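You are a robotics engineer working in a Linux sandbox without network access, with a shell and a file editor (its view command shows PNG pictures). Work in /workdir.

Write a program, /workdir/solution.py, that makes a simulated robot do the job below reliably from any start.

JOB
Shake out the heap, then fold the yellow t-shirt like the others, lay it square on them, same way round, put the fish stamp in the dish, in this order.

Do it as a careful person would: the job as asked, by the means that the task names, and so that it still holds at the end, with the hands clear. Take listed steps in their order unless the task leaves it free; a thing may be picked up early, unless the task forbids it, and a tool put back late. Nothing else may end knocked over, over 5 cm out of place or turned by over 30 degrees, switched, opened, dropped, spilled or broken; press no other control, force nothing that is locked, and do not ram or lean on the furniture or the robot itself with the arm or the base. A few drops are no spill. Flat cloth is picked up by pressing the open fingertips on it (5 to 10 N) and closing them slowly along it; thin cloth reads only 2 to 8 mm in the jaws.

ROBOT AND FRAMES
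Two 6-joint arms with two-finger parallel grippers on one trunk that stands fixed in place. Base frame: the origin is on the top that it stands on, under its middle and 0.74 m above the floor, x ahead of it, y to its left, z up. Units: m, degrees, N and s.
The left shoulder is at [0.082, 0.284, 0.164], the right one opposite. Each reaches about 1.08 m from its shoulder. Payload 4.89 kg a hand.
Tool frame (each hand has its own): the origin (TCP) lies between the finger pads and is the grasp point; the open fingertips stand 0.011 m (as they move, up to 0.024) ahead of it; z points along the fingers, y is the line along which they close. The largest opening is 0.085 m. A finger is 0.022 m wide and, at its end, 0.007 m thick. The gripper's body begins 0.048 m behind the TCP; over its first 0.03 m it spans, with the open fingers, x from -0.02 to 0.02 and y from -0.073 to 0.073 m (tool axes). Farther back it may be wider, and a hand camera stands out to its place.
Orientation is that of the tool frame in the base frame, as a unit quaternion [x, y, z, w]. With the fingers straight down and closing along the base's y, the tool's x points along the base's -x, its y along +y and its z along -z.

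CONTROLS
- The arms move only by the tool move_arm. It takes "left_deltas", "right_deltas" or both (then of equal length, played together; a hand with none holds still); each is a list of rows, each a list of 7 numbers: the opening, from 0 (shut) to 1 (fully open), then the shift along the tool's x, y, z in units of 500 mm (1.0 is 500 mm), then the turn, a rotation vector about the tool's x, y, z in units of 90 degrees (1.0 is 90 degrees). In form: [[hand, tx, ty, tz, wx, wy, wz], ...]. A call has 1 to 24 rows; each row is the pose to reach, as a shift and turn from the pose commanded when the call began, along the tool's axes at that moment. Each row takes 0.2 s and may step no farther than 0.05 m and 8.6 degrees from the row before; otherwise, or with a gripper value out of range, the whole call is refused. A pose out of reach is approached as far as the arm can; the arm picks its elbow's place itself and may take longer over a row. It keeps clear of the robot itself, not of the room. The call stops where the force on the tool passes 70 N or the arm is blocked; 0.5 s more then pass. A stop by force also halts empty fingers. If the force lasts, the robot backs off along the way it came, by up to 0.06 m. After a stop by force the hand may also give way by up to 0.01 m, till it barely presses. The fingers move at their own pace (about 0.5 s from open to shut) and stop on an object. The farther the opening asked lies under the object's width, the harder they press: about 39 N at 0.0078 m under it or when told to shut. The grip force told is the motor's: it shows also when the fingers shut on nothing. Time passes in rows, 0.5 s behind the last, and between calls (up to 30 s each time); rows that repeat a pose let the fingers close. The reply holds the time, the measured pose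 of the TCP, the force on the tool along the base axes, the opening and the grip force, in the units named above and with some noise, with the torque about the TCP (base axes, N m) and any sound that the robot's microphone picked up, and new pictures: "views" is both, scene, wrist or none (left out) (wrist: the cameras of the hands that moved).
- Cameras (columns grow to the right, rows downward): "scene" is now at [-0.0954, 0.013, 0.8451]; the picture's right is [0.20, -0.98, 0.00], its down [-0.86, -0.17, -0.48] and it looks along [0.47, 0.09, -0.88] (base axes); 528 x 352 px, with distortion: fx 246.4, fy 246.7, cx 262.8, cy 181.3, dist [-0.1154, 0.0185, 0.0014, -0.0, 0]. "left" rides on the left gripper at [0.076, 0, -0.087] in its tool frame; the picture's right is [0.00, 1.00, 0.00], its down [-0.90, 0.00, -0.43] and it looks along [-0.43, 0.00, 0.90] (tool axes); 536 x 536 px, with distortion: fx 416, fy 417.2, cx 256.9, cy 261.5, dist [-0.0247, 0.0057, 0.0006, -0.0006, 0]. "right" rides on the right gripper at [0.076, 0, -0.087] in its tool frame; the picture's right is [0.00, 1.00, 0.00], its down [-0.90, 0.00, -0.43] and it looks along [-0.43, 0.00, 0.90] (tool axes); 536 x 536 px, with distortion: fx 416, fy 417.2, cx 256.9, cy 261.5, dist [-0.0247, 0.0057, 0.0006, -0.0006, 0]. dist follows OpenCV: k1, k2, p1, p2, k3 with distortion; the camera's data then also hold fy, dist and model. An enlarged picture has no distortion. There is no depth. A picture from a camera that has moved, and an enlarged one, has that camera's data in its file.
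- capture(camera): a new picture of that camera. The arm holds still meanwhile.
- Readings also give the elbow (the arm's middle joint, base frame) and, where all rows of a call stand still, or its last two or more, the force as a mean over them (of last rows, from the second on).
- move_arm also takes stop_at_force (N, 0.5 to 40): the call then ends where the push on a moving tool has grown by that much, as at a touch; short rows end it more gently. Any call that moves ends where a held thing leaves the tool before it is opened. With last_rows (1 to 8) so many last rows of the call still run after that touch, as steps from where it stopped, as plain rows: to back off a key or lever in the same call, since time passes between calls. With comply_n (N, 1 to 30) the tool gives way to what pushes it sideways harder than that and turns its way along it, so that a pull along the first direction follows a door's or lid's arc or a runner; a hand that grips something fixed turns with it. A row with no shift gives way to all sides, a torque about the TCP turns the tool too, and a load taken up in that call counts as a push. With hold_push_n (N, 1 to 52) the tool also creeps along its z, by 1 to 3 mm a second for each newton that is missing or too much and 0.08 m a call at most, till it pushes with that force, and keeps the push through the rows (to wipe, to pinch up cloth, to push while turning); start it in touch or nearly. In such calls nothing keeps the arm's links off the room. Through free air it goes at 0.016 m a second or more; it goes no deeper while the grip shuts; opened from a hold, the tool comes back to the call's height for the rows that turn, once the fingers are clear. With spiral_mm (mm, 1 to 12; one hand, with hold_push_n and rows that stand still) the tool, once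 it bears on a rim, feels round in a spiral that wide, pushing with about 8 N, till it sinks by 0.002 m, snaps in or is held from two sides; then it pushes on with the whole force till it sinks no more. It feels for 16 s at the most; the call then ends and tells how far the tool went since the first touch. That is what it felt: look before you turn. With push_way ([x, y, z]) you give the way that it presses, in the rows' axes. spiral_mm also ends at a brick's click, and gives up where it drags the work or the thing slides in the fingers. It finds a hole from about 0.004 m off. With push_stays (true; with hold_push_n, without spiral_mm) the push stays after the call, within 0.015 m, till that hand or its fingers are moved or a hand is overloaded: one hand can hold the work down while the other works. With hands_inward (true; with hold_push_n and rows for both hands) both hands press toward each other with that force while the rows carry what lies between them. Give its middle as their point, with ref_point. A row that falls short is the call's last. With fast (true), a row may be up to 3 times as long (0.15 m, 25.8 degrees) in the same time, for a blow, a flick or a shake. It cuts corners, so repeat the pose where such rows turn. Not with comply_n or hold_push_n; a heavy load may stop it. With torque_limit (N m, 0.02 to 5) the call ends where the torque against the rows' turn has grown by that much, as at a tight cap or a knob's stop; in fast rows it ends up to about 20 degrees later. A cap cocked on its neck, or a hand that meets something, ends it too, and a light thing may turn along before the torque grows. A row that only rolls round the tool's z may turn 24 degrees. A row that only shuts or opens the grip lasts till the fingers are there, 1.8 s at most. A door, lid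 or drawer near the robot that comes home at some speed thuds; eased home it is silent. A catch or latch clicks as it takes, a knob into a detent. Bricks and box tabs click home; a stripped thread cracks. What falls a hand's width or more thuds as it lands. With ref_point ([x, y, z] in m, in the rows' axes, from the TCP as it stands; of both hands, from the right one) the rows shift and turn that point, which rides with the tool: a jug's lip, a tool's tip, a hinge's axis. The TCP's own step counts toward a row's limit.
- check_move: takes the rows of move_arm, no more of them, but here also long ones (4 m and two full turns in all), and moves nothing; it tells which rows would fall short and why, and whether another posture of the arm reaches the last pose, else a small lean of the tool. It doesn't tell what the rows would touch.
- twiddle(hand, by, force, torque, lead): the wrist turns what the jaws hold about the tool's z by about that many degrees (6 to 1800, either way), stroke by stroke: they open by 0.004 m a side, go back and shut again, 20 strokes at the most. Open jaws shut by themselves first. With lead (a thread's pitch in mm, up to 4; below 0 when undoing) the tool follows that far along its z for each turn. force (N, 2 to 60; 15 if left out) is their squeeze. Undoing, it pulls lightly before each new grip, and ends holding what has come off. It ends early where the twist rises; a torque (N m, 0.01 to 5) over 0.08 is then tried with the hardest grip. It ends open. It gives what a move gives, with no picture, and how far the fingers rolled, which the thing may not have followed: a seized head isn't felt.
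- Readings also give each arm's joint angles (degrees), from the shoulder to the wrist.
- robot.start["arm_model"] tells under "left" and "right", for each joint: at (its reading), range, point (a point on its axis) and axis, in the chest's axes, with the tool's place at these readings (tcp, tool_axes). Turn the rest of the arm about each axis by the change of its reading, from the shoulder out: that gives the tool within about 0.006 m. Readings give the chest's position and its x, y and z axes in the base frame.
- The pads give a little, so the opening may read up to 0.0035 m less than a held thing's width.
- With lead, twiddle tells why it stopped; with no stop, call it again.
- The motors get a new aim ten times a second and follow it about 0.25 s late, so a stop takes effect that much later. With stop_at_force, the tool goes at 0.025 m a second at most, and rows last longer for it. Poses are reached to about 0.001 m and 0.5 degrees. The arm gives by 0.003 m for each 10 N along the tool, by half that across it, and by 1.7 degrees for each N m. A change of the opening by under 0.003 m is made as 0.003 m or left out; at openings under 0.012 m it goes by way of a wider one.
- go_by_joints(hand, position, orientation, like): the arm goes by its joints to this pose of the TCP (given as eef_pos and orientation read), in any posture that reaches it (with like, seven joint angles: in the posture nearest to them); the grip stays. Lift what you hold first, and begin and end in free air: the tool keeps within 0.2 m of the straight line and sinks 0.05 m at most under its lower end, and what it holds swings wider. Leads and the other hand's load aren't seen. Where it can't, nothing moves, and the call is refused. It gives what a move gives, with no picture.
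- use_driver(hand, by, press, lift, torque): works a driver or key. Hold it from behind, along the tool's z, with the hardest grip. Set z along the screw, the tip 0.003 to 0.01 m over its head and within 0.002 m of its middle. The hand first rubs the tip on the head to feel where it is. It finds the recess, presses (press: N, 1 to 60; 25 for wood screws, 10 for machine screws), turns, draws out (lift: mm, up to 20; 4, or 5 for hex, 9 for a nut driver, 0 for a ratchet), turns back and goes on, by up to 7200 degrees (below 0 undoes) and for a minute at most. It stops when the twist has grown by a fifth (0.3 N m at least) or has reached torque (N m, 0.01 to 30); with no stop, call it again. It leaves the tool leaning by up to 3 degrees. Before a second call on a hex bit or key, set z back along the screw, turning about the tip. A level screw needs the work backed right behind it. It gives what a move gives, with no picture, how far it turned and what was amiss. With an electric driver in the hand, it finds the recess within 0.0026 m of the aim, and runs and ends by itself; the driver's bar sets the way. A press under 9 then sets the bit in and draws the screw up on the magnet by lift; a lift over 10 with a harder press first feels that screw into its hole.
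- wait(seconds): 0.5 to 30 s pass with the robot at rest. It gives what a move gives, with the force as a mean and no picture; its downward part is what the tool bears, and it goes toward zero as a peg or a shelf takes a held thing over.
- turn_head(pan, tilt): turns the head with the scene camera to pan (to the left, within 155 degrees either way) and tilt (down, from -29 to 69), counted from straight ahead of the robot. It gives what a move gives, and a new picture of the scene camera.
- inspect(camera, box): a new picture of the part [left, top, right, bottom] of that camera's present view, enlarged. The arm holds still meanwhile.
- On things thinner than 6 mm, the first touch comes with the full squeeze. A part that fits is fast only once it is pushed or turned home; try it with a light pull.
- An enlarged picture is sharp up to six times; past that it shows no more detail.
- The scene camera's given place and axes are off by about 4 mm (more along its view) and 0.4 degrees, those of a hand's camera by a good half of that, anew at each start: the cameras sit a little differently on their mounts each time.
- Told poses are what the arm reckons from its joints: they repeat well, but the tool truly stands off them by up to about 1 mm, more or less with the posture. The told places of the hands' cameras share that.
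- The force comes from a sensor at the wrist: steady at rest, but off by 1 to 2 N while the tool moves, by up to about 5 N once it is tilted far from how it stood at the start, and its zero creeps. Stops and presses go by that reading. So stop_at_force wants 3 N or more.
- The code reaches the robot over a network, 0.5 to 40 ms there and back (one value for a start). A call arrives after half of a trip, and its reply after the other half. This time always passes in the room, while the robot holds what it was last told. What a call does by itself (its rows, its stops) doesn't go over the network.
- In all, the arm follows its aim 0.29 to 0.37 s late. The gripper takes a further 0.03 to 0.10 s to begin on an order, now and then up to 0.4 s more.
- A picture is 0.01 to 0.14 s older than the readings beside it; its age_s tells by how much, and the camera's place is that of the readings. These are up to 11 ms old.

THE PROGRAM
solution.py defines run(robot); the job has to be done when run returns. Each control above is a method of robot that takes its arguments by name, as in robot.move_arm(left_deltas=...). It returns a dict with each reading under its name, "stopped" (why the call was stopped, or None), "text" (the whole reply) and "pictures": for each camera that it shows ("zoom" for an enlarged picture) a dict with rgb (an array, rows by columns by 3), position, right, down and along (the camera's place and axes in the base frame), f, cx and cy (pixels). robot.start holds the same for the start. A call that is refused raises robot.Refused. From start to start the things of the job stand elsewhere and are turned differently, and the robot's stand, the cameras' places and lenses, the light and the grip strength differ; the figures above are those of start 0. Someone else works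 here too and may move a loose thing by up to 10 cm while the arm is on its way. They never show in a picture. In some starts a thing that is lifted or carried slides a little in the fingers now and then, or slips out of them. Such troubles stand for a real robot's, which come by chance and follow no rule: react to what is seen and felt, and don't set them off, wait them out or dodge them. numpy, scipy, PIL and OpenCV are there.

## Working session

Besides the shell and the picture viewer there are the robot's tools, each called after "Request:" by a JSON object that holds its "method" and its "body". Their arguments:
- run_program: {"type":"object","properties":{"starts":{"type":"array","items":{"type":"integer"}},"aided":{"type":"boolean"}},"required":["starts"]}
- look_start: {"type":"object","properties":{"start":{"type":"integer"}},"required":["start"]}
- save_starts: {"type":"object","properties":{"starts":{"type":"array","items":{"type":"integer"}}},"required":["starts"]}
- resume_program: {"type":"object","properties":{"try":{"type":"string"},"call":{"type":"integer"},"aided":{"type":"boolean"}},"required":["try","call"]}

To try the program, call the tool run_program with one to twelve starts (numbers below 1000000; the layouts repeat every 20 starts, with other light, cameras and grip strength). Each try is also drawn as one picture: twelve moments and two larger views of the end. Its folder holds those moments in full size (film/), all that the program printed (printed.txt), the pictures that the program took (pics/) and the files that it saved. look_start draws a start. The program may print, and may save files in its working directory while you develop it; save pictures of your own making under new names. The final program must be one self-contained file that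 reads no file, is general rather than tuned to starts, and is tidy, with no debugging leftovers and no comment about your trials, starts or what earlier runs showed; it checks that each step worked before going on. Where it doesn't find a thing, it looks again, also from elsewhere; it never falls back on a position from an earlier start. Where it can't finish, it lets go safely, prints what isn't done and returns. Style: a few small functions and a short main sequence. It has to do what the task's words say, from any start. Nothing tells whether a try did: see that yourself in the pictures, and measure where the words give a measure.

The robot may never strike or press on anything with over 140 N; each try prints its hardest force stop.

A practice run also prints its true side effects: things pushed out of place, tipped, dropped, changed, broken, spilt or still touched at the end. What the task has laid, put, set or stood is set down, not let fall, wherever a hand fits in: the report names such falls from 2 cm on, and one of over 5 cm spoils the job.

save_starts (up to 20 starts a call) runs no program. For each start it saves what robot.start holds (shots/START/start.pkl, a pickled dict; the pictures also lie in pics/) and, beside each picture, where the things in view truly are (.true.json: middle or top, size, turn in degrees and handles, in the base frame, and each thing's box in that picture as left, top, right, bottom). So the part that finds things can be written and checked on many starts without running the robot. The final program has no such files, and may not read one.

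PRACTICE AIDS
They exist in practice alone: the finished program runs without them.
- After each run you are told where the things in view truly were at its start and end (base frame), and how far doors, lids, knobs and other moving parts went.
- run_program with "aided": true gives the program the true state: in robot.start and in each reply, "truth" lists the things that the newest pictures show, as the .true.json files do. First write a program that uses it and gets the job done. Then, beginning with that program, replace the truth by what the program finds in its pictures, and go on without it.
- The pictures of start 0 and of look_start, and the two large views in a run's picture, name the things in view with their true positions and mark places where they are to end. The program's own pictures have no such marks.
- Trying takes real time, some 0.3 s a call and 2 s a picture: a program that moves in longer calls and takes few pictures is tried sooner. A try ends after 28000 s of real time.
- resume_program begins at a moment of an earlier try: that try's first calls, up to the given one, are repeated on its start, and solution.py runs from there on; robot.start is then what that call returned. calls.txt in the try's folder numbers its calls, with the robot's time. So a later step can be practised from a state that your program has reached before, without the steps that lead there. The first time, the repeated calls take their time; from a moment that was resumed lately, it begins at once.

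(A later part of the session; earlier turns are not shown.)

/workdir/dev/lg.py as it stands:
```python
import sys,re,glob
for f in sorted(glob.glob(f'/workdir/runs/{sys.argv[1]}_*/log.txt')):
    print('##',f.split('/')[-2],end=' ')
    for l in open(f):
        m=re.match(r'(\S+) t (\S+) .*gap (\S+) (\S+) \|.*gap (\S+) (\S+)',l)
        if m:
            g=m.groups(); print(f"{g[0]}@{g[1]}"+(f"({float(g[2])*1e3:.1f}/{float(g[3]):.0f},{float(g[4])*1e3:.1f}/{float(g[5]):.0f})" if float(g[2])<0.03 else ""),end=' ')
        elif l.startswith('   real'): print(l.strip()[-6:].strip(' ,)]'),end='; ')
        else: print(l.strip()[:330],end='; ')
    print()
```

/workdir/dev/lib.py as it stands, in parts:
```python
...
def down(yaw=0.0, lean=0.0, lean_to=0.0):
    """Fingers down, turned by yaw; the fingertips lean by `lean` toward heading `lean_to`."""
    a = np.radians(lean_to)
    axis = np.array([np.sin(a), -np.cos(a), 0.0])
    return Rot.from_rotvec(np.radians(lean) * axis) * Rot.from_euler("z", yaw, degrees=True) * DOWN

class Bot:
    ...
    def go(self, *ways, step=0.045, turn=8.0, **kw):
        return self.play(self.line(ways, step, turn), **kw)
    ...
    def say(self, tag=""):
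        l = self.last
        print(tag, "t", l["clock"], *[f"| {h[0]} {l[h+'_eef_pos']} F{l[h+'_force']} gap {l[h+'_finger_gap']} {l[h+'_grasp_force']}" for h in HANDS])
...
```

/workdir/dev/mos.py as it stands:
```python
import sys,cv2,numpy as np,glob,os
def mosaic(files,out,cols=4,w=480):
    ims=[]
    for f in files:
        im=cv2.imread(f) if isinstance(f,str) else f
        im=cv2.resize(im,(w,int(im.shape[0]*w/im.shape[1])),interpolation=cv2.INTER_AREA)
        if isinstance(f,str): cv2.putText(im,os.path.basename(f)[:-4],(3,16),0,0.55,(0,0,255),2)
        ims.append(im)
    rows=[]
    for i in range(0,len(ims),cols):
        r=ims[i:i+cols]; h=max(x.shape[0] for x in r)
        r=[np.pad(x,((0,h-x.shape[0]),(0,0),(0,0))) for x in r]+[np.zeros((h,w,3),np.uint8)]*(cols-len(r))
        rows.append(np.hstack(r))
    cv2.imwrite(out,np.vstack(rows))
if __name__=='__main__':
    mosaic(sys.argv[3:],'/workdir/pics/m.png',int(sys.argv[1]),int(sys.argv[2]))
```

View /workdir/pics/m.png

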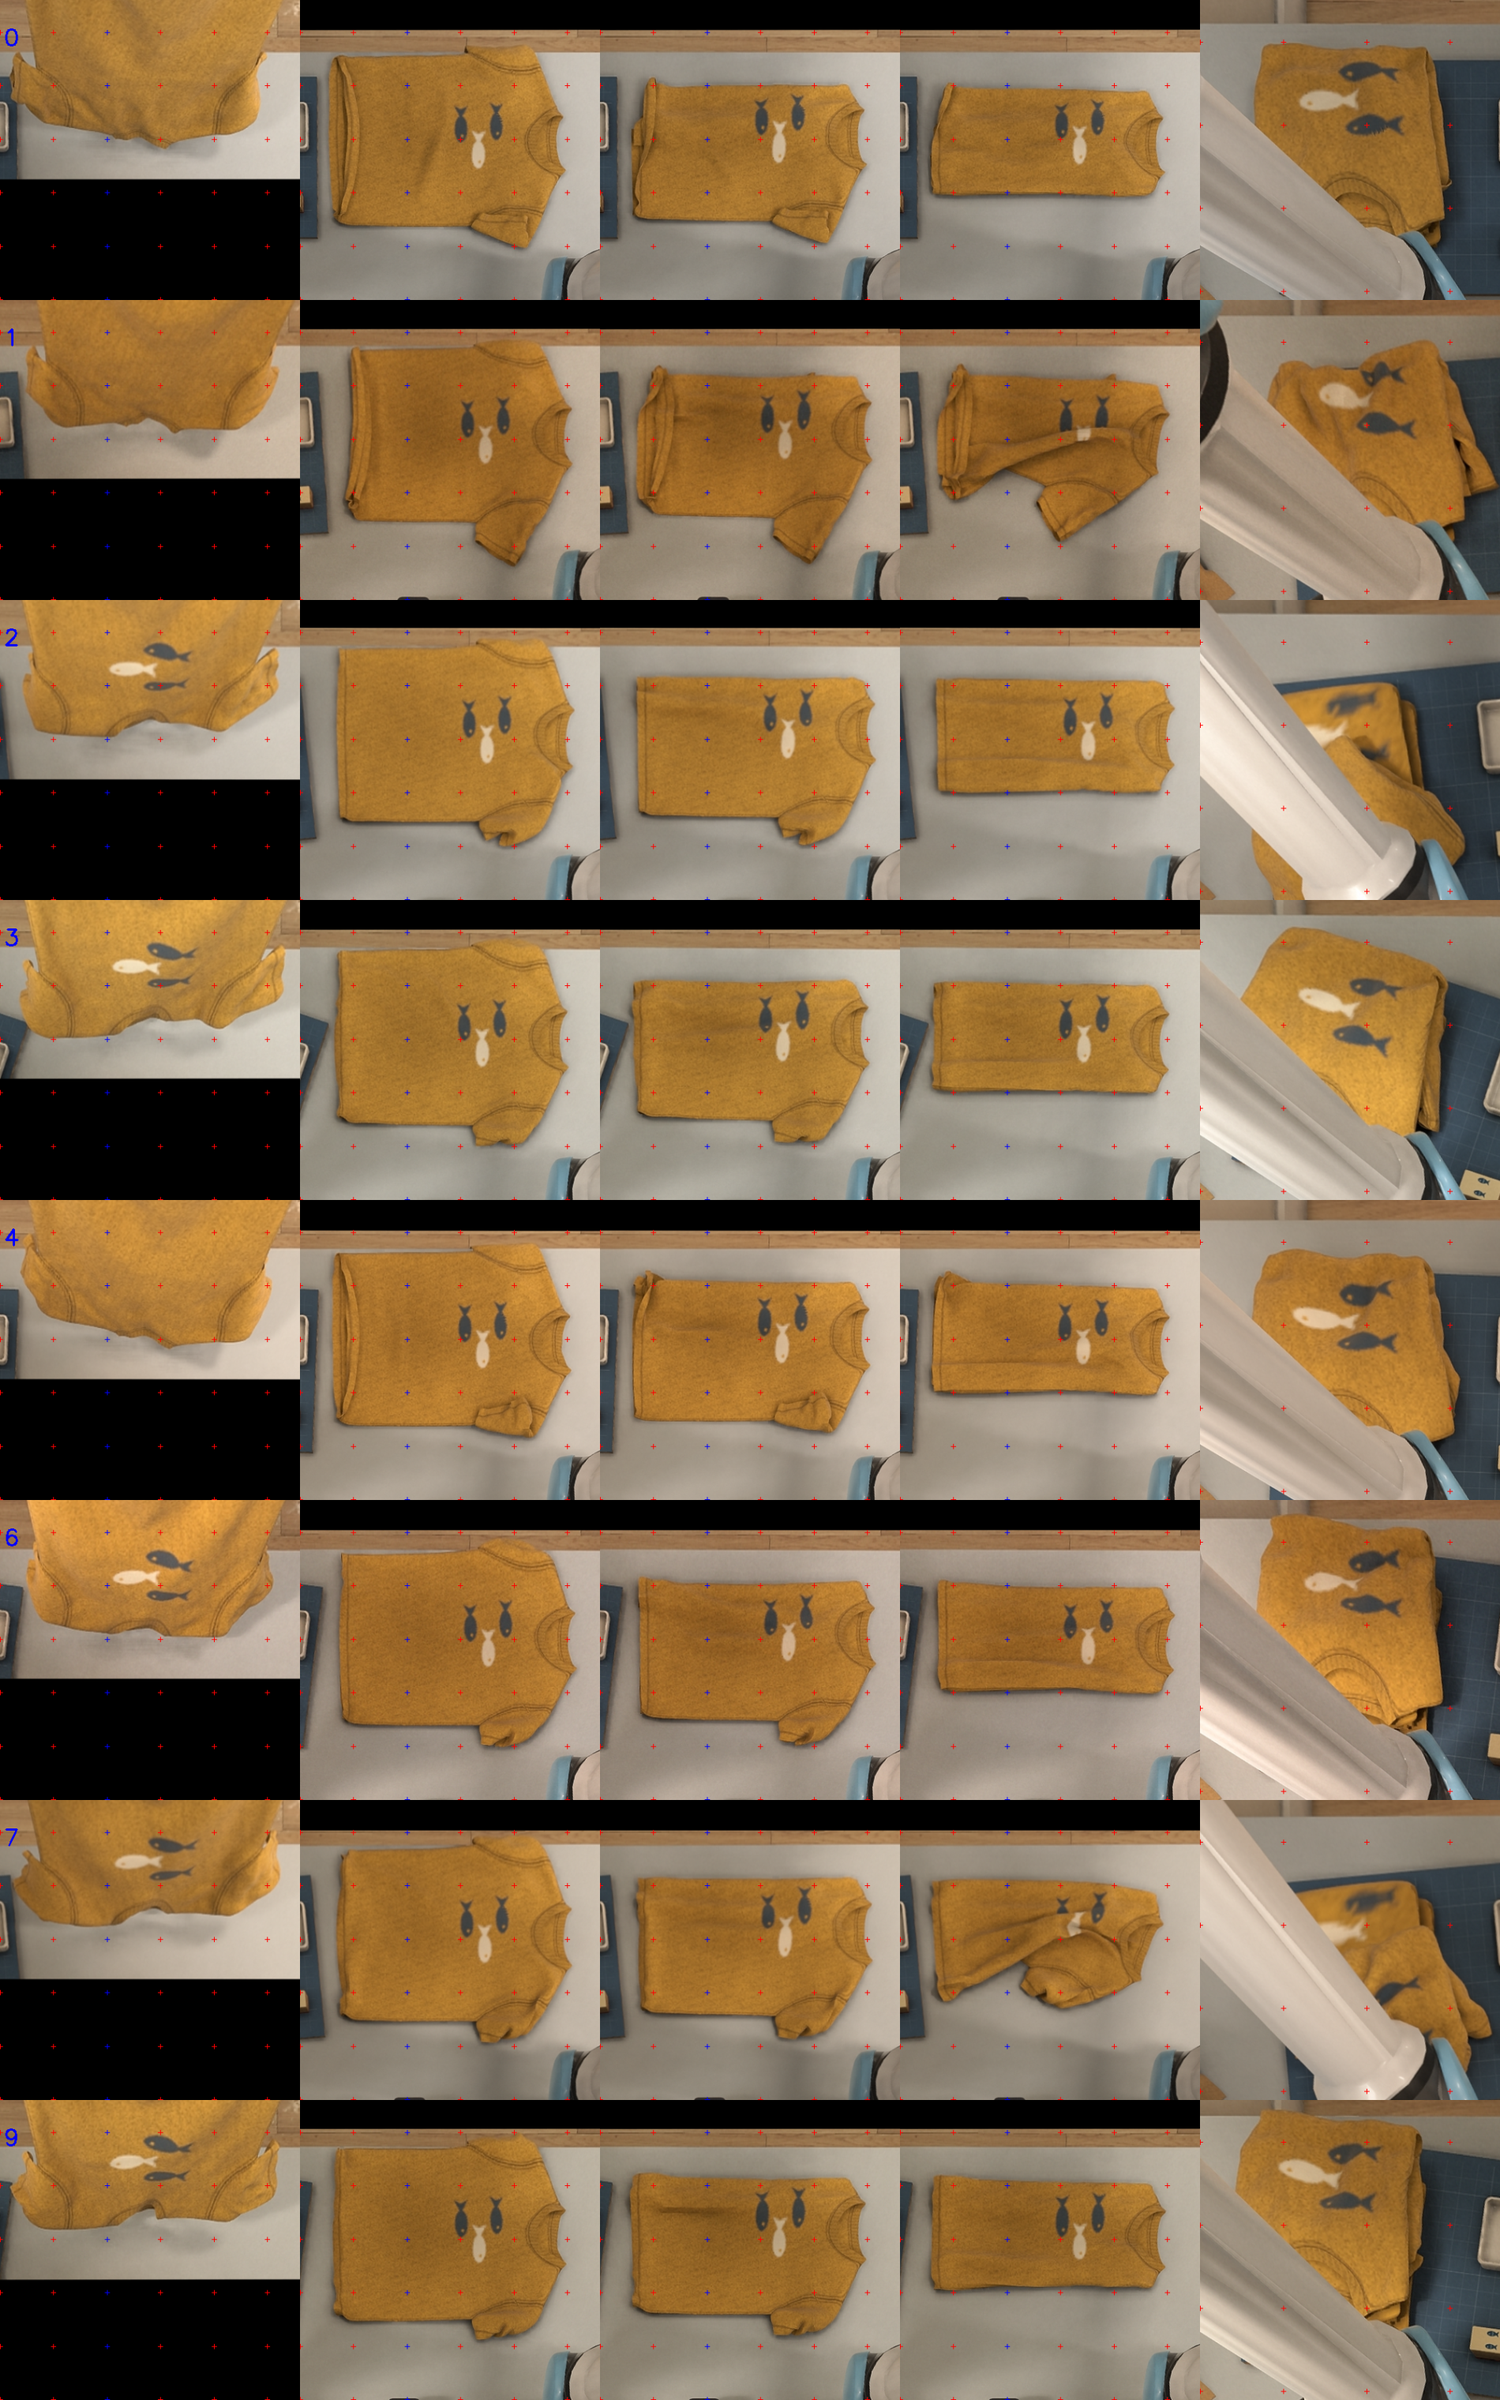

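View /workdir/start0/pics/000_scene.png

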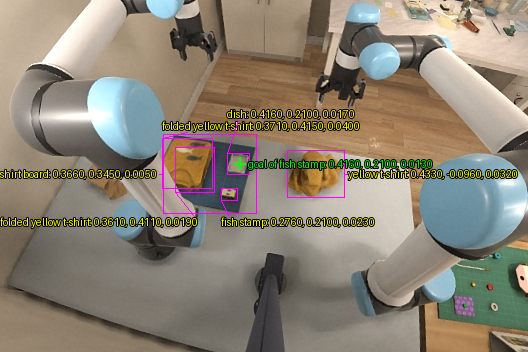

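```bash
cd /workdir && python3 dev/lg.py 007; grep -A1 -E "^(T|cross|over|down|end) " runs/007_start9/log.txt | cut -c1-330; ls runs/007_start9/film; python3 - <<'E'
import sys; sys.path.insert(0,'dev')
from mos import mosaic; import cv2,glob
ims=[]
for s in (3,9):
    fs=sorted(glob.glob(f'runs/007_start{s}/pics/*scene.png'))[-3:]
    ims+=[cv2.resize(cv2.imread(f)[80:280,90:340],None,fx=2,fy=2,interpolation=cv2.INTER_CUBIC) for f in fs]
mosaic(ims,'pics/m.png',3,500)
E
```

```text
## 007_start0 0; grip@8.7(4.9/22,4.9/18) 0.19; laid@15.9(3.6/39,4.0/39) 0.59; A@19.2 0.64; hem@22.6(2.9/39,3.2/39) 0.63; up@25.5(2.9/39,3.2/39) 0.14; laid2@33.9(2.9/39,2.9/39) 0.88; B@38.9 0.92; side@47.2(2.0/39,3.6/6) 0.89; T@54.7 0.72; side@59.8(3.6/38,1.6/39) 0.68; T@67.7 0.55; cross@73.1(7.2/13,3.6/14) 0.51; over@81.4(4.9/39,3.2/13) 0.13; down@85.0(4.3/39,3.2/12) 0.32; end@88.7(25.2/0,25.2/0) 0.32; 
## 007_start1 1; grip@8.4(6.9/8,5.3/12) 0.18; laid@15.5(4.8/21,3.9/20) 0.59; A@19.4 0.65; hem@22.6(3.7/21,3.7/21) 0.62; up@25.7(3.7/21,3.2/20) 0.13; laid2@34.1(3.2/20,2.8/21) 0.9; B@38.3 0.91; side@46.5(7.1/17,3.9/4) 0.86; T@54.9 0.75; side@59.5(4.8/21,0.0/15) 0.73; T@66.3 0.62; cross@71.6(2.8/21,8.5/6) 0.59; over@79.2(2.8/20,3.9/22) 0.17; down@82.8(2.8/21,3.7/21) 0.34; end@86.2(25.5/0,25.5/0) 0.35; 
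## 007_start2 2; grip@8.1(4.5/27,6.1/18) 0.19; laid@15.2(4.0/27,5.1/16) 0.65; A@19.1 0.68; hem@22.4(3.2/26,2.4/27) 0.68; up@25.4(3.2/27,2.4/27) 0.14; laid2@32.4(2.9/27,2.4/27) 0.92; B@37.3 0.94; side@45.5(5.6/3,3.2/27) 0.9; T@53.5 0.74; side@62.2(5.1/3,1.9/27) 0.72; T@70.4 0.59; cross@75.1(6.1/15,6.4/15) 0.54; SHORT 0.014 {'right': ([0.209, 0.34, 0.3], [0.221, 0.3408, 0.3074]), 'left': ([0.19, 0.494, 0.3], [0.19, 0.4939, 0.3])} ['right hand out of reach, approached as far as the arm can: row 1 (row 1: the arm would meet the other arm; short by 0.012 m and 1.0 degrees)', 'the left upper arm leant on something, up to 8 N']; over@83.5(4.0/26,4.8/26) 0.15; SHORT 0.325 {'right': ([0.457, 0.37, 0.085], [0.221, 0.3402, 0.3066]), 'left': ([0.438, 0.525, 0.085], [0.2073, 0.496, 0.2828])} ['right hand out of reach, approached as far as the arm can: row 1 (row 1: the arm would meet the other arm; short by 0.022 m and 3.0 degrees)', 'the left upper arm leant on something, up to 8 N']; down@84.4(4.0/26,4.8/27) 0.14; end@90.0(25.3/0,25.6/0) 0.23; 
## 007_start3 3; grip@9.2(4.1/36,4.8/36) 0.19; laid@16.3(3.7/36,4.4/36) 0.64; A@20.1 0.69; hem@23.4(3.3/35,3.3/36) 0.68; up@26.4(3.3/36,3.3/36) 0.14; laid2@34.8(3.0/36,3.3/36) 0.9; B@39.6 0.92; side@47.5(3.0/14,3.3/35) 0.88; T@55.0 0.73; side@63.0(3.3/35,1.9/35) 0.7; T@71.8 0.56; cross@76.9(4.1/36,6.3/13) 0.52; over@84.3(3.3/36,4.1/36) 0.14; down@87.9(3.3/36,4.1/36) 0.33; end@91.1(25.2/0,25.9/0) 0.34; 
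## 007_start4 4; grip@8.6(4.5/40,3.8/39) 0.19; laid@15.7(3.5/39,3.5/39) 0.6; A@19.0 0.64; hem@22.2(3.2/39,3.2/39) 0.63; up@25.1(3.2/39,3.2/39) 0.15; laid2@33.5(2.9/38,2.9/38) 0.86; B@38.0 0.91; side@46.1(1.9/39,3.5/11) 0.88; T@53.6 0.72; side@62.2(5.8/5,1.6/39) 0.7; T@70.1 0.57; cross@75.4(7.0/12,6.4/10) 0.53; over@82.9(4.5/38,3.8/39) 0.14; down@86.4(3.8/39,3.5/38) 0.33; end@90.8(25.9/0,25.6/0) 0.34; 
## 007_start6 6; grip@8.8(4.8/15,5.6/19) 0.18; laid@15.9(3.6/41,4.3/41) 0.64; A@19.2 0.68; hem@22.5(2.8/41,2.4/41) 0.68; up@26.4(2.8/40,2.4/41) 0.13; laid2@35.7(2.8/41,2.4/41) 0.92; B@39.9 0.93; side@48.0(5.2/5,3.6/13) 0.89; T@56.7 0.74; side@61.4(2.8/41,1.5/40) 0.71; T@69.8 0.55; cross@74.8(6.9/28,6.9/23) 0.5; over@83.0(6.0/24,5.2/41) 0.1; down@87.2(5.6/41,5.2/41) 0.3; end@91.0(25.6/0,25.2/0) 0.32; 
## 007_start7 7; grip@8.6(5.1/11,6.1/12) 0.19; laid@15.6(4.0/23,4.8/23) 0.64; A@19.4 0.68; hem@22.6(3.2/23,4.5/23) 0.68; up@25.5(3.2/23,4.5/24) 0.14; laid2@33.9(2.9/23,3.5/23) 0.9; B@38.1 0.91; side@46.2(3.5/22,6.1/3) 0.88; T@54.0 0.72; side@58.6(4.5/19,0.0/18) 0.7; T@66.6 0.54; cross@71.8(5.1/23,7.7/16) 0.49; over@79.3(4.5/23,6.4/14) 0.16; SHORT 0.321 {'right': ([0.46, 0.358, 0.085], [0.2254, 0.3329, 0.3022]), 'left': ([0.444, 0.513, 0.085], [0.2131, 0.4894, 0.2829])} ['right hand out of reach, approached as far as the arm can: row 1 (row 1: the arm would meet the other arm; short by 0.017 m and 2.0 degrees)', 'the left upper arm leant on something, up to 7 N']; down@80.1(4.5/23,6.4/14) 0.16; end@84.6(25.6/0,25.3/0) 0.2; 
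## 007_start9 9; grip@9.5(4.3/34,4.3/34) 0.19; laid@16.7(4.1/34,4.1/35) 0.65; A@20.6 0.68; hem@23.9(2.9/35,3.1/35) 0.67; up@26.8(2.9/35,3.1/35) 0.14; laid2@35.1(2.4/35,3.1/35) 0.91; B@39.4 0.92; side@47.5(4.3/7,4.3/4) 0.89; T@54.8 0.73; side@63.7(4.3/11,1.9/35) 0.69; T@70.7 0.55; cross@76.1(6.5/27,7.7/14) 0.48; over@83.6(5.5/25,6.7/11) 0.12; down@87.1(5.5/25,6.7/12) 0.31; end@91.1(25.7/0,25.9/0) 0.32; 
T t 54.8 | l [0.5198, 0.1897, 0.2797] F[0.0, -0.1, 0.2] gap 0.0384 0.1 | r [0.52, -0.3099, 0.2796] F[0.3, 0.1, 0.1] gap 0.0379 0.1
   real 506 ([[0.484, 0.129, 0.002], [0.266, 0.131, 0.013], [0.235, -0.167, 0.008], [0.471, -0.194, 0.005]], [0.409, -0.29, 0.002], 0.73)
--
T t 70.7 | l [0.5204, 0.1901, 0.2793] F[-0.1, 0.0, 0.2] gap 0.0384 0.1 | r [0.5202, -0.3095, 0.2797] F[0.3, -0.3, 0.2] gap 0.0384 0.0
   real 631 ([[0.483, 0.129, 0.002], [0.329, 0.134, 0.002], [0.317, -0.189, 0.007], [0.466, -0.195, 0.005]], [0.395, -0.288, 0.002], 0.55)
cross t 76.1 | l [0.3216, -0.0656, 0.0306] F[-1.3, -0.6, 6.9] gap 0.0065 26.9 | r [0.4777, -0.0668, 0.0294] F[0.0, -1.5, 10.9] gap 0.0077 13.6
   real 668 ([[0.483, 0.101, 0.002], [0.327, 0.108, 0.002], [0.316, -0.164, 0.005], [0.466, -0.17, 0.005]], [0.395, -0.262, 0.002], 0.48)
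over t 83.6 | l [0.2581, 0.5355, 0.3003] F[2.2, 1.0, -0.4] gap 0.0055 24.9 | r [0.2389, 0.3815, 0.3007] F[0.9, 0.2, 0.0] gap 0.0067 11.4
   real 792 ([[0.225, 0.39, 0.109], [0.226, 0.513, 0.108], [0.245, 0.488, 0.145], [0.242, 0.428, 0.151]], [0.2, 0.47, 0.089], 0.12)
down t 87.1 | l [0.507, 0.5058, 0.0867] F[-1.8, 0.3, 3.9] gap 0.0055 24.7 | r [0.4877, 0.3505, 0.087] F[0.4, 0.0, 2.6] gap 0.0067 12.3
   real 845 ([[0.333, 0.369, 0.058], [0.362, 0.507, 0.067], [0.365, 0.481, 0.065], [0.378, 0.407, 0.072]], [0.303, 0.454, 0.052], 0.31)
end t 91.1 | l [0.5499, 0.4995, 0.3498] F[-1.0, 0.0, -0.2] gap 0.0257 0.2 | r [0.5001, 0.0, 0.2996] F[1.6, -0.1, -0.3] gap 0.0259 0.1
   real 868 ([[0.333, 0.369, 0.057], [0.361, 0.507, 0.066], [0.364, 0.481, 0.065], [0.377, 0.407, 0.072]], [0.303, 0.455, 0.052], 0.32)
00_0s.png
01_10s.png
02_15s.png
03_27s.png
04_35s.png
05_49s.png
06_55s.png
07_65s.png
08_71s.png
09_78s.png
10_84s.png
11_91s.png
```

View /workdir/pics/m.png

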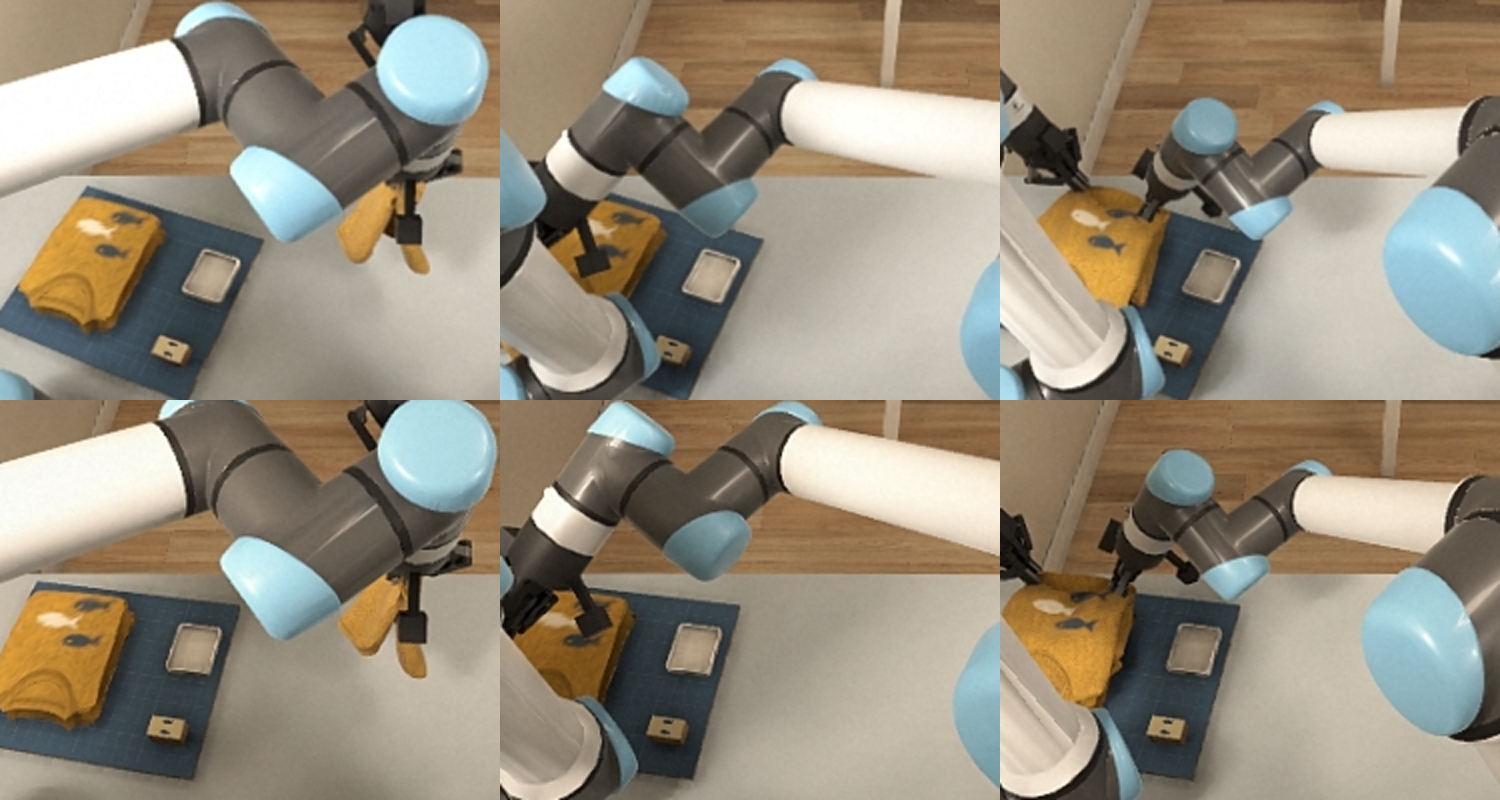

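View /workdir/runs/007_start9/film.png

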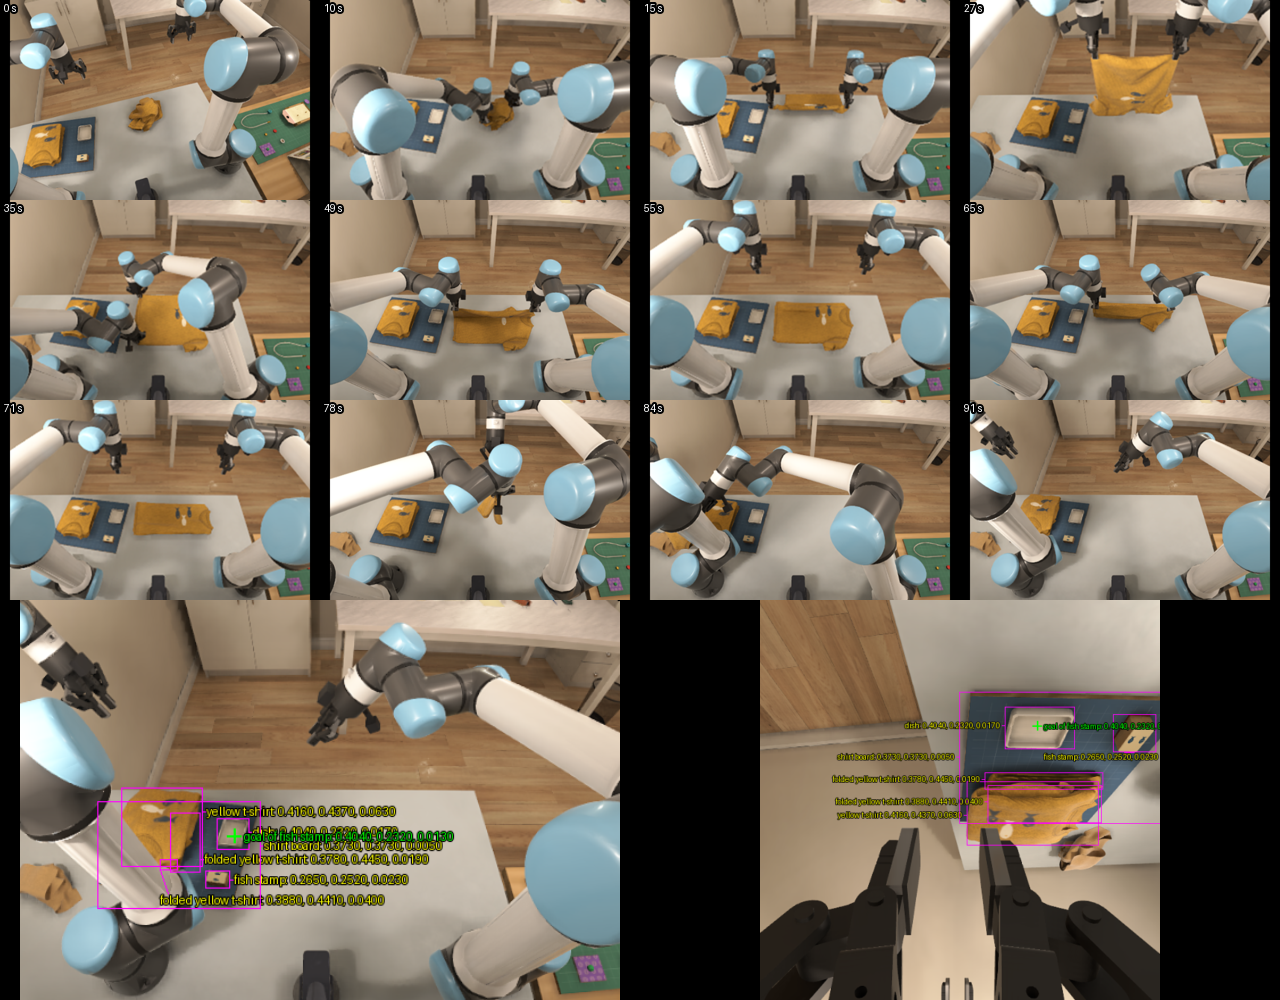

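```bash
cd /workdir && for s in 0 3 4 6; do echo "## $s"; grep -A1 -E "^(T|cross|over|end) " runs/007_start$s/log.txt | grep -v '^--' | tail -8 | sed -E 's/F\[[^]]*\]//g' | cut -c1-200; done
```

```text
## 0
T t 67.7 | l [0.52, 0.1903, 0.2796]  gap 0.0389 0.2 | r [0.5201, -0.3098, 0.2802]  gap 0.0383 0.2
   real 647 ([[0.457, 0.106, 0.002], [0.34, 0.127, 0.002], [0.334, -0.195, 0.002], [0.419, -0.178, 0.002]], [0.389, -0.287, 0.002], 0.55)
cross t 73.1 | l [0.314, -0.0636, 0.0294]  gap 0.0072 12.7 | r [0.4711, -0.0658, 0.0276]  gap 0.0036 13.9
   real 682 ([[0.46, 0.094, 0.002], [0.327, 0.109, 0.002], [0.335, -0.182, 0.002], [0.421, -0.164, 0.002]], [0.393, -0.272, 0.002], 0.51)
over t 81.4 | l [0.2295, 0.491, 0.2999]  gap 0.0049 38.7 | r [0.2328, 0.3347, 0.2994]  gap 0.0032 12.9
   real 806 ([[0.261, 0.329, 0.121], [0.213, 0.483, 0.103], [0.236, 0.46, 0.133], [0.256, 0.383, 0.156]], [0.214, 0.418, 0.078], 0.13)
end t 88.7 | l [0.5501, 0.5003, 0.3502]  gap 0.0252 0.2 | r [0.4999, 0.0003, 0.2998]  gap 0.0252 0.0
   real 886 ([[0.323, 0.324, 0.055], [0.335, 0.53, 0.013], [0.338, 0.453, 0.061], [0.352, 0.377, 0.069]], [0.272, 0.411, 0.052], 0.32)
## 3
T t 71.8 | l [0.52, 0.1906, 0.2796]  gap 0.0381 0.0 | r [0.5206, -0.3103, 0.2804]  gap 0.0381 0.0
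   real 698 ([[0.444, 0.125, 0.007], [0.342, 0.125, 0.01], [0.357, -0.178, 0.006], [0.447, -0.178, 0.008]], [0.394, -0.286, 0.002], 0.56)
cross t 76.9 | l [0.3182, -0.0637, 0.0296]  gap 0.0041 35.8 | r [0.4741, -0.0643, 0.0293]  gap 0.0063 12.8
   real 734 ([[0.447, 0.106, 0.007], [0.337, 0.108, 0.009], [0.356, -0.162, 0.005], [0.447, -0.164, 0.008]], [0.395, -0.27, 0.002], 0.52)
over t 84.3 | l [0.2543, 0.5454, 0.3003]  gap 0.0033 36.2 | r [0.2077, 0.3968, 0.3007]  gap 0.0041 35.8
   real 841 ([[0.208, 0.38, 0.104], [0.231, 0.555, 0.097], [0.236, 0.499, 0.134], [0.223, 0.428, 0.16]], [0.188, 0.484, 0.077], 0.14)
end t 91.1 | l [0.5498, 0.5, 0.3494]  gap 0.0252 0.0 | r [0.4998, 0.0004, 0.2999]  gap 0.0259 0.0
   real 900 ([[0.285, 0.331, 0.034], [0.368, 0.524, 0.065], [0.344, 0.465, 0.061], [0.35, 0.391, 0.063]], [0.272, 0.46, 0.052], 0.34)
## 4
T t 70.1 | l [0.5206, 0.1902, 0.2793]  gap 0.0387 0.0 | r [0.5203, -0.3098, 0.2801]  gap 0.0384 0.0
   real 677 ([[0.503, 0.121, 0.002], [0.349, 0.131, 0.001], [0.339, -0.19, 0.004], [0.434, -0.175, 0.004]], [0.387, -0.286, 0.002], 0.57)
cross t 75.4 | l [0.3138, -0.0622, 0.03]  gap 0.007 12.5 | r [0.471, -0.0654, 0.0294]  gap 0.0064 9.9
   real 715 ([[0.504, 0.101, 0.002], [0.349, 0.114, 0.001], [0.337, -0.175, 0.005], [0.435, -0.163, 0.004]], [0.387, -0.27, 0.002], 0.53)
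over t 82.9 | l [0.2141, 0.5024, 0.3006]  gap 0.0045 38.5 | r [0.2123, 0.3463, 0.3013]  gap 0.0038 38.7
   real 833 ([[0.281, 0.332, 0.134], [0.22, 0.481, 0.102], [0.213, 0.467, 0.134], [0.241, 0.402, 0.157]], [0.214, 0.422, 0.09], 0.14)
end t 90.8 | l [0.5501, 0.4999, 0.3501]  gap 0.0259 0.0 | r [0.5001, -0.0, 0.3001]  gap 0.0256 0.1
   real 908 ([[0.314, 0.307, 0.011], [0.331, 0.52, 0.056], [0.321, 0.464, 0.06], [0.326, 0.392, 0.059]], [0.253, 0.423, 0.052], 0.34)
## 6
T t 69.8 | l [0.5201, 0.1903, 0.2796]  gap 0.0379 0.0 | r [0.5201, -0.3103, 0.2799]  gap 0.0384 0.2
   real 605 ([[0.456, 0.128, 0.002], [0.333, 0.117, 0.002], [0.42, -0.208, 0.013], [0.385, -0.189, 0.001]], [0.394, -0.298, 0.002], 0.55)
cross t 74.8 | l [0.3197, -0.0757, 0.0293]  gap 0.0069 27.6 | r [0.4763, -0.0764, 0.0299]  gap 0.0069 23.4
   real 634 ([[0.456, 0.102, 0.002], [0.332, 0.093, 0.002], [0.423, -0.184, 0.012], [0.387, -0.169, 0.001]], [0.399, -0.275, 0.002], 0.5)
over t 83.0 | l [0.2496, 0.5197, 0.3002]  gap 0.006 24.3 | r [0.2328, 0.3649, 0.3]  gap 0.0052 40.7
   real 778 ([[0.229, 0.384, 0.099], [0.225, 0.538, 0.109], [0.208, 0.446, 0.15], [0.217, 0.431, 0.149]], [0.196, 0.442, 0.09], 0.1)
end t 91.0 | l [0.5499, 0.4998, 0.3501]  gap 0.0256 0.0 | r [0.4998, -0.0001, 0.2995]  gap 0.0252 0.0
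   real 867 ([[0.315, 0.36, 0.061], [0.367, 0.551, 0.013], [0.359, 0.425, 0.065], [0.37, 0.403, 0.061]], [0.298, 0.428, 0.052], 0.32)
```

```bash
cd /workdir && cat dev/dry.py dev/d6.py; ls runs/*/pics/*_right.png | grep -v 000_ | head -40; ls runs | cut -d_ -f1 | uniq -c
```

```text
"""Dry-run robot: kinematics only, reports the margins of every call."""
import numpy as np, pickle, sys, runpy, os, builtins
from scipy.spatial.transform import Rotation as Rot
os.chdir('/tmp')
L=runpy.run_path('/workdir/dev/lib.py'); skeleton=L['skeleton']
RAD=np.array([0.06,0.06,0.045,0.045,0.045,0.045,0.025])
def pts(sk):
    t=np.linspace(0,1,12)[:,None]
    return np.vstack([sk[i]*(1-t)+sk[i+1]*t for i in range(7)]),np.repeat(RAD,12)
def margins(pose):
    S={h:skeleton(h,*pose[h]) for h in pose}; P={h:pts(S[h][0]) for h in S}
    dist=lambda a,b:(np.linalg.norm(a[0][:,None]-b[0][None],axis=2)-a[1][:,None]-b[1][None]).min()
    return dict(wall=min(S[h][0][1:3,0].min() for h in S)+0.15, reach=0.817-max(S[h][1] for h in S), sing=min(S[h][2] for h in S),
        arms=dist(P['left'],P['right']), own=min(dist((P[h][0][:12],P[h][1][:12]),(P[h][0][48:],P[h][1][48:])) for h in S),
        mast=min((np.hypot(P[h][0][:,0],P[h][0][:,1])-P[h][1]).min()-0.06 for h in S), table=min((P[h][0][36:,2]-P[h][1][36:])[np.r_[0:24,47]].min() for h in S))
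class Dry:
    class Refused(Exception): pass
    def __init__(s,k,truth):
        s.start=pickle.load(open(f'/workdir/shots/{k}/start.pkl','rb')); s.truth=truth; s.n=0
        s.pose={h:(np.array(s.start[h+'_eef_pos']),Rot.from_quat(s.start[h+'_orientation'])) for h in('left','right')}; s.t=0
        s.start=s.reply()
    def reply(s):
        d=dict(s.start); d['clock']=s.t; d['pictures']={**d['pictures'],'zoom':d['pictures']['scene']}; d['truth']=s.truth()
        for h,(p,r) in s.pose.items(): d[h+'_eef_pos']=list(p); d[h+'_orientation']=list(r.as_quat())
        return d
    def move_arm(s,**kw):
        p0=dict(s.pose); rows={h:kw[h+'_deltas'] for h in p0 if h+'_deltas' in kw}; ms=[]
        for i in range(len(next(iter(rows.values())))):
            for h in rows:
                r=np.array(rows[h][i]); s.pose[h]=(p0[h][0]+p0[h][1].apply(r[1:4]*0.5),p0[h][1]*Rot.from_rotvec(r[4:]*90,degrees=True))
            ms.append(margins(s.pose)); s.t+=0.2
        s.t+=0.7; s.n+=1
        f=sys._getframe(); 
        while f.f_code.co_name in('move_arm','play','go','move'): f=f.f_back
        builtins.print(s.n,f.f_code.co_name,f.f_lineno,f't{s.t:.0f}',' '.join(f"{k} {min(m[k] for m in ms):.3f}@{np.argmin([m[k] for m in ms])}" for k in ms[0] if min(m[k] for m in ms)<(0.5 if k=='sing' else 0.05)))
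        return s.reply()
    def __getattr__(s,k): return lambda **kw: s.reply()
import sys; sys.path.insert(0,'/workdir/dev')
from dry import *; import json
G=runpy.run_path('/workdir/solution.py'); k=int(sys.argv[1])
T=json.load(open(f'/workdir/shots/{k}/pics/000_scene.true.json'))['things']
def truth():
    s=G['STAGE'][0]; t=dict(T[0])
    if s==1: t['own_corners']=[[0.52,0.09,0],[0.52,-0.22,0]]
    if s==2: t['own_corners']=[[0.555,0.11,0],[0.245,0.11,0]]; t['neck']=[0.40,-0.28,0]
    return [t]+T[1:]
G['run'](Dry(k,truth))
runs/002_start0/pics/001_right.png
runs/002_start0/pics/002_right.png
runs/002_start0/pics/003_right.png
runs/002_start0/pics/004_right.png
runs/003_start0/pics/004_right.png
runs/003_start0/pics/005_right.png
runs/004_start0/pics/004_right.png
runs/004_start0/pics/006_right.png
runs/004_start0/pics/008_right.png
runs/004_start1/pics/004_right.png
runs/004_start1/pics/006_right.png
runs/004_start1/pics/008_right.png
runs/004_start2/pics/004_right.png
runs/004_start2/pics/006_right.png
runs/004_start2/pics/008_right.png
runs/004_start3/pics/004_right.png
runs/004_start3/pics/006_right.png
runs/004_start3/pics/007_right.png
runs/005_start0/pics/005_right.png
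runs/005_start1/pics/005_right.png
runs/005_start2/pics/005_right.png
runs/005_start2/pics/014_right.png
runs/005_start3/pics/005_right.png
runs/005_start3/pics/015_right.png
runs/005_start4/pics/004_right.png
runs/005_start5/pics/005_right.png
runs/005_start5/pics/014_right.png
runs/005_start6/pics/005_right.png
runs/005_start6/pics/014_right.png
runs/005_start7/pics/005_right.png
runs/005_start7/pics/014_right.png
runs/005_start8/pics/005_right.png
runs/005_start8/pics/014_right.png
runs/005_start9/pics/005_right.png
runs/005_start9/pics/014_right.png
runs/006_start0/pics/011_right.png
runs/006_start0/pics/020_right.png
runs/006_start1/pics/011_right.png
runs/006_start1/pics/021_right.png
runs/006_start2/pics/011_right.png
      1 002
      1 003
      4 004
     12 005
     10 006
      8 007
```

```bash
cd /workdir && cat > dev/e7.py <<'E'
STAGE=[0]
def run(robot):
    b = Bot(robot)
    b.go({"left":([0.45,0.36,0.40],down(0,15,180),1),"right":([0.44,-0.1,0.48],down(0,15,180),1)},views="wrist")
    b.go({"left":([0.55,0.5,0.35],down(0,15,180),1),"right":([0.40,0.17,0.25],down(0,20,140),1)},views="wrist")
    b.say()
E
cat dev/lib.py dev/e7.py > solution.py; for k in 0 2 6 7; do python3 dev/d6.py $k; done
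```

```text
1 run 132 t2 
2 run 133 t4 
1 run 132 t2 
2 run 133 t4 
1 run 132 t2 
2 run 133 t5 
1 run 132 t2 
2 run 133 t5 
```

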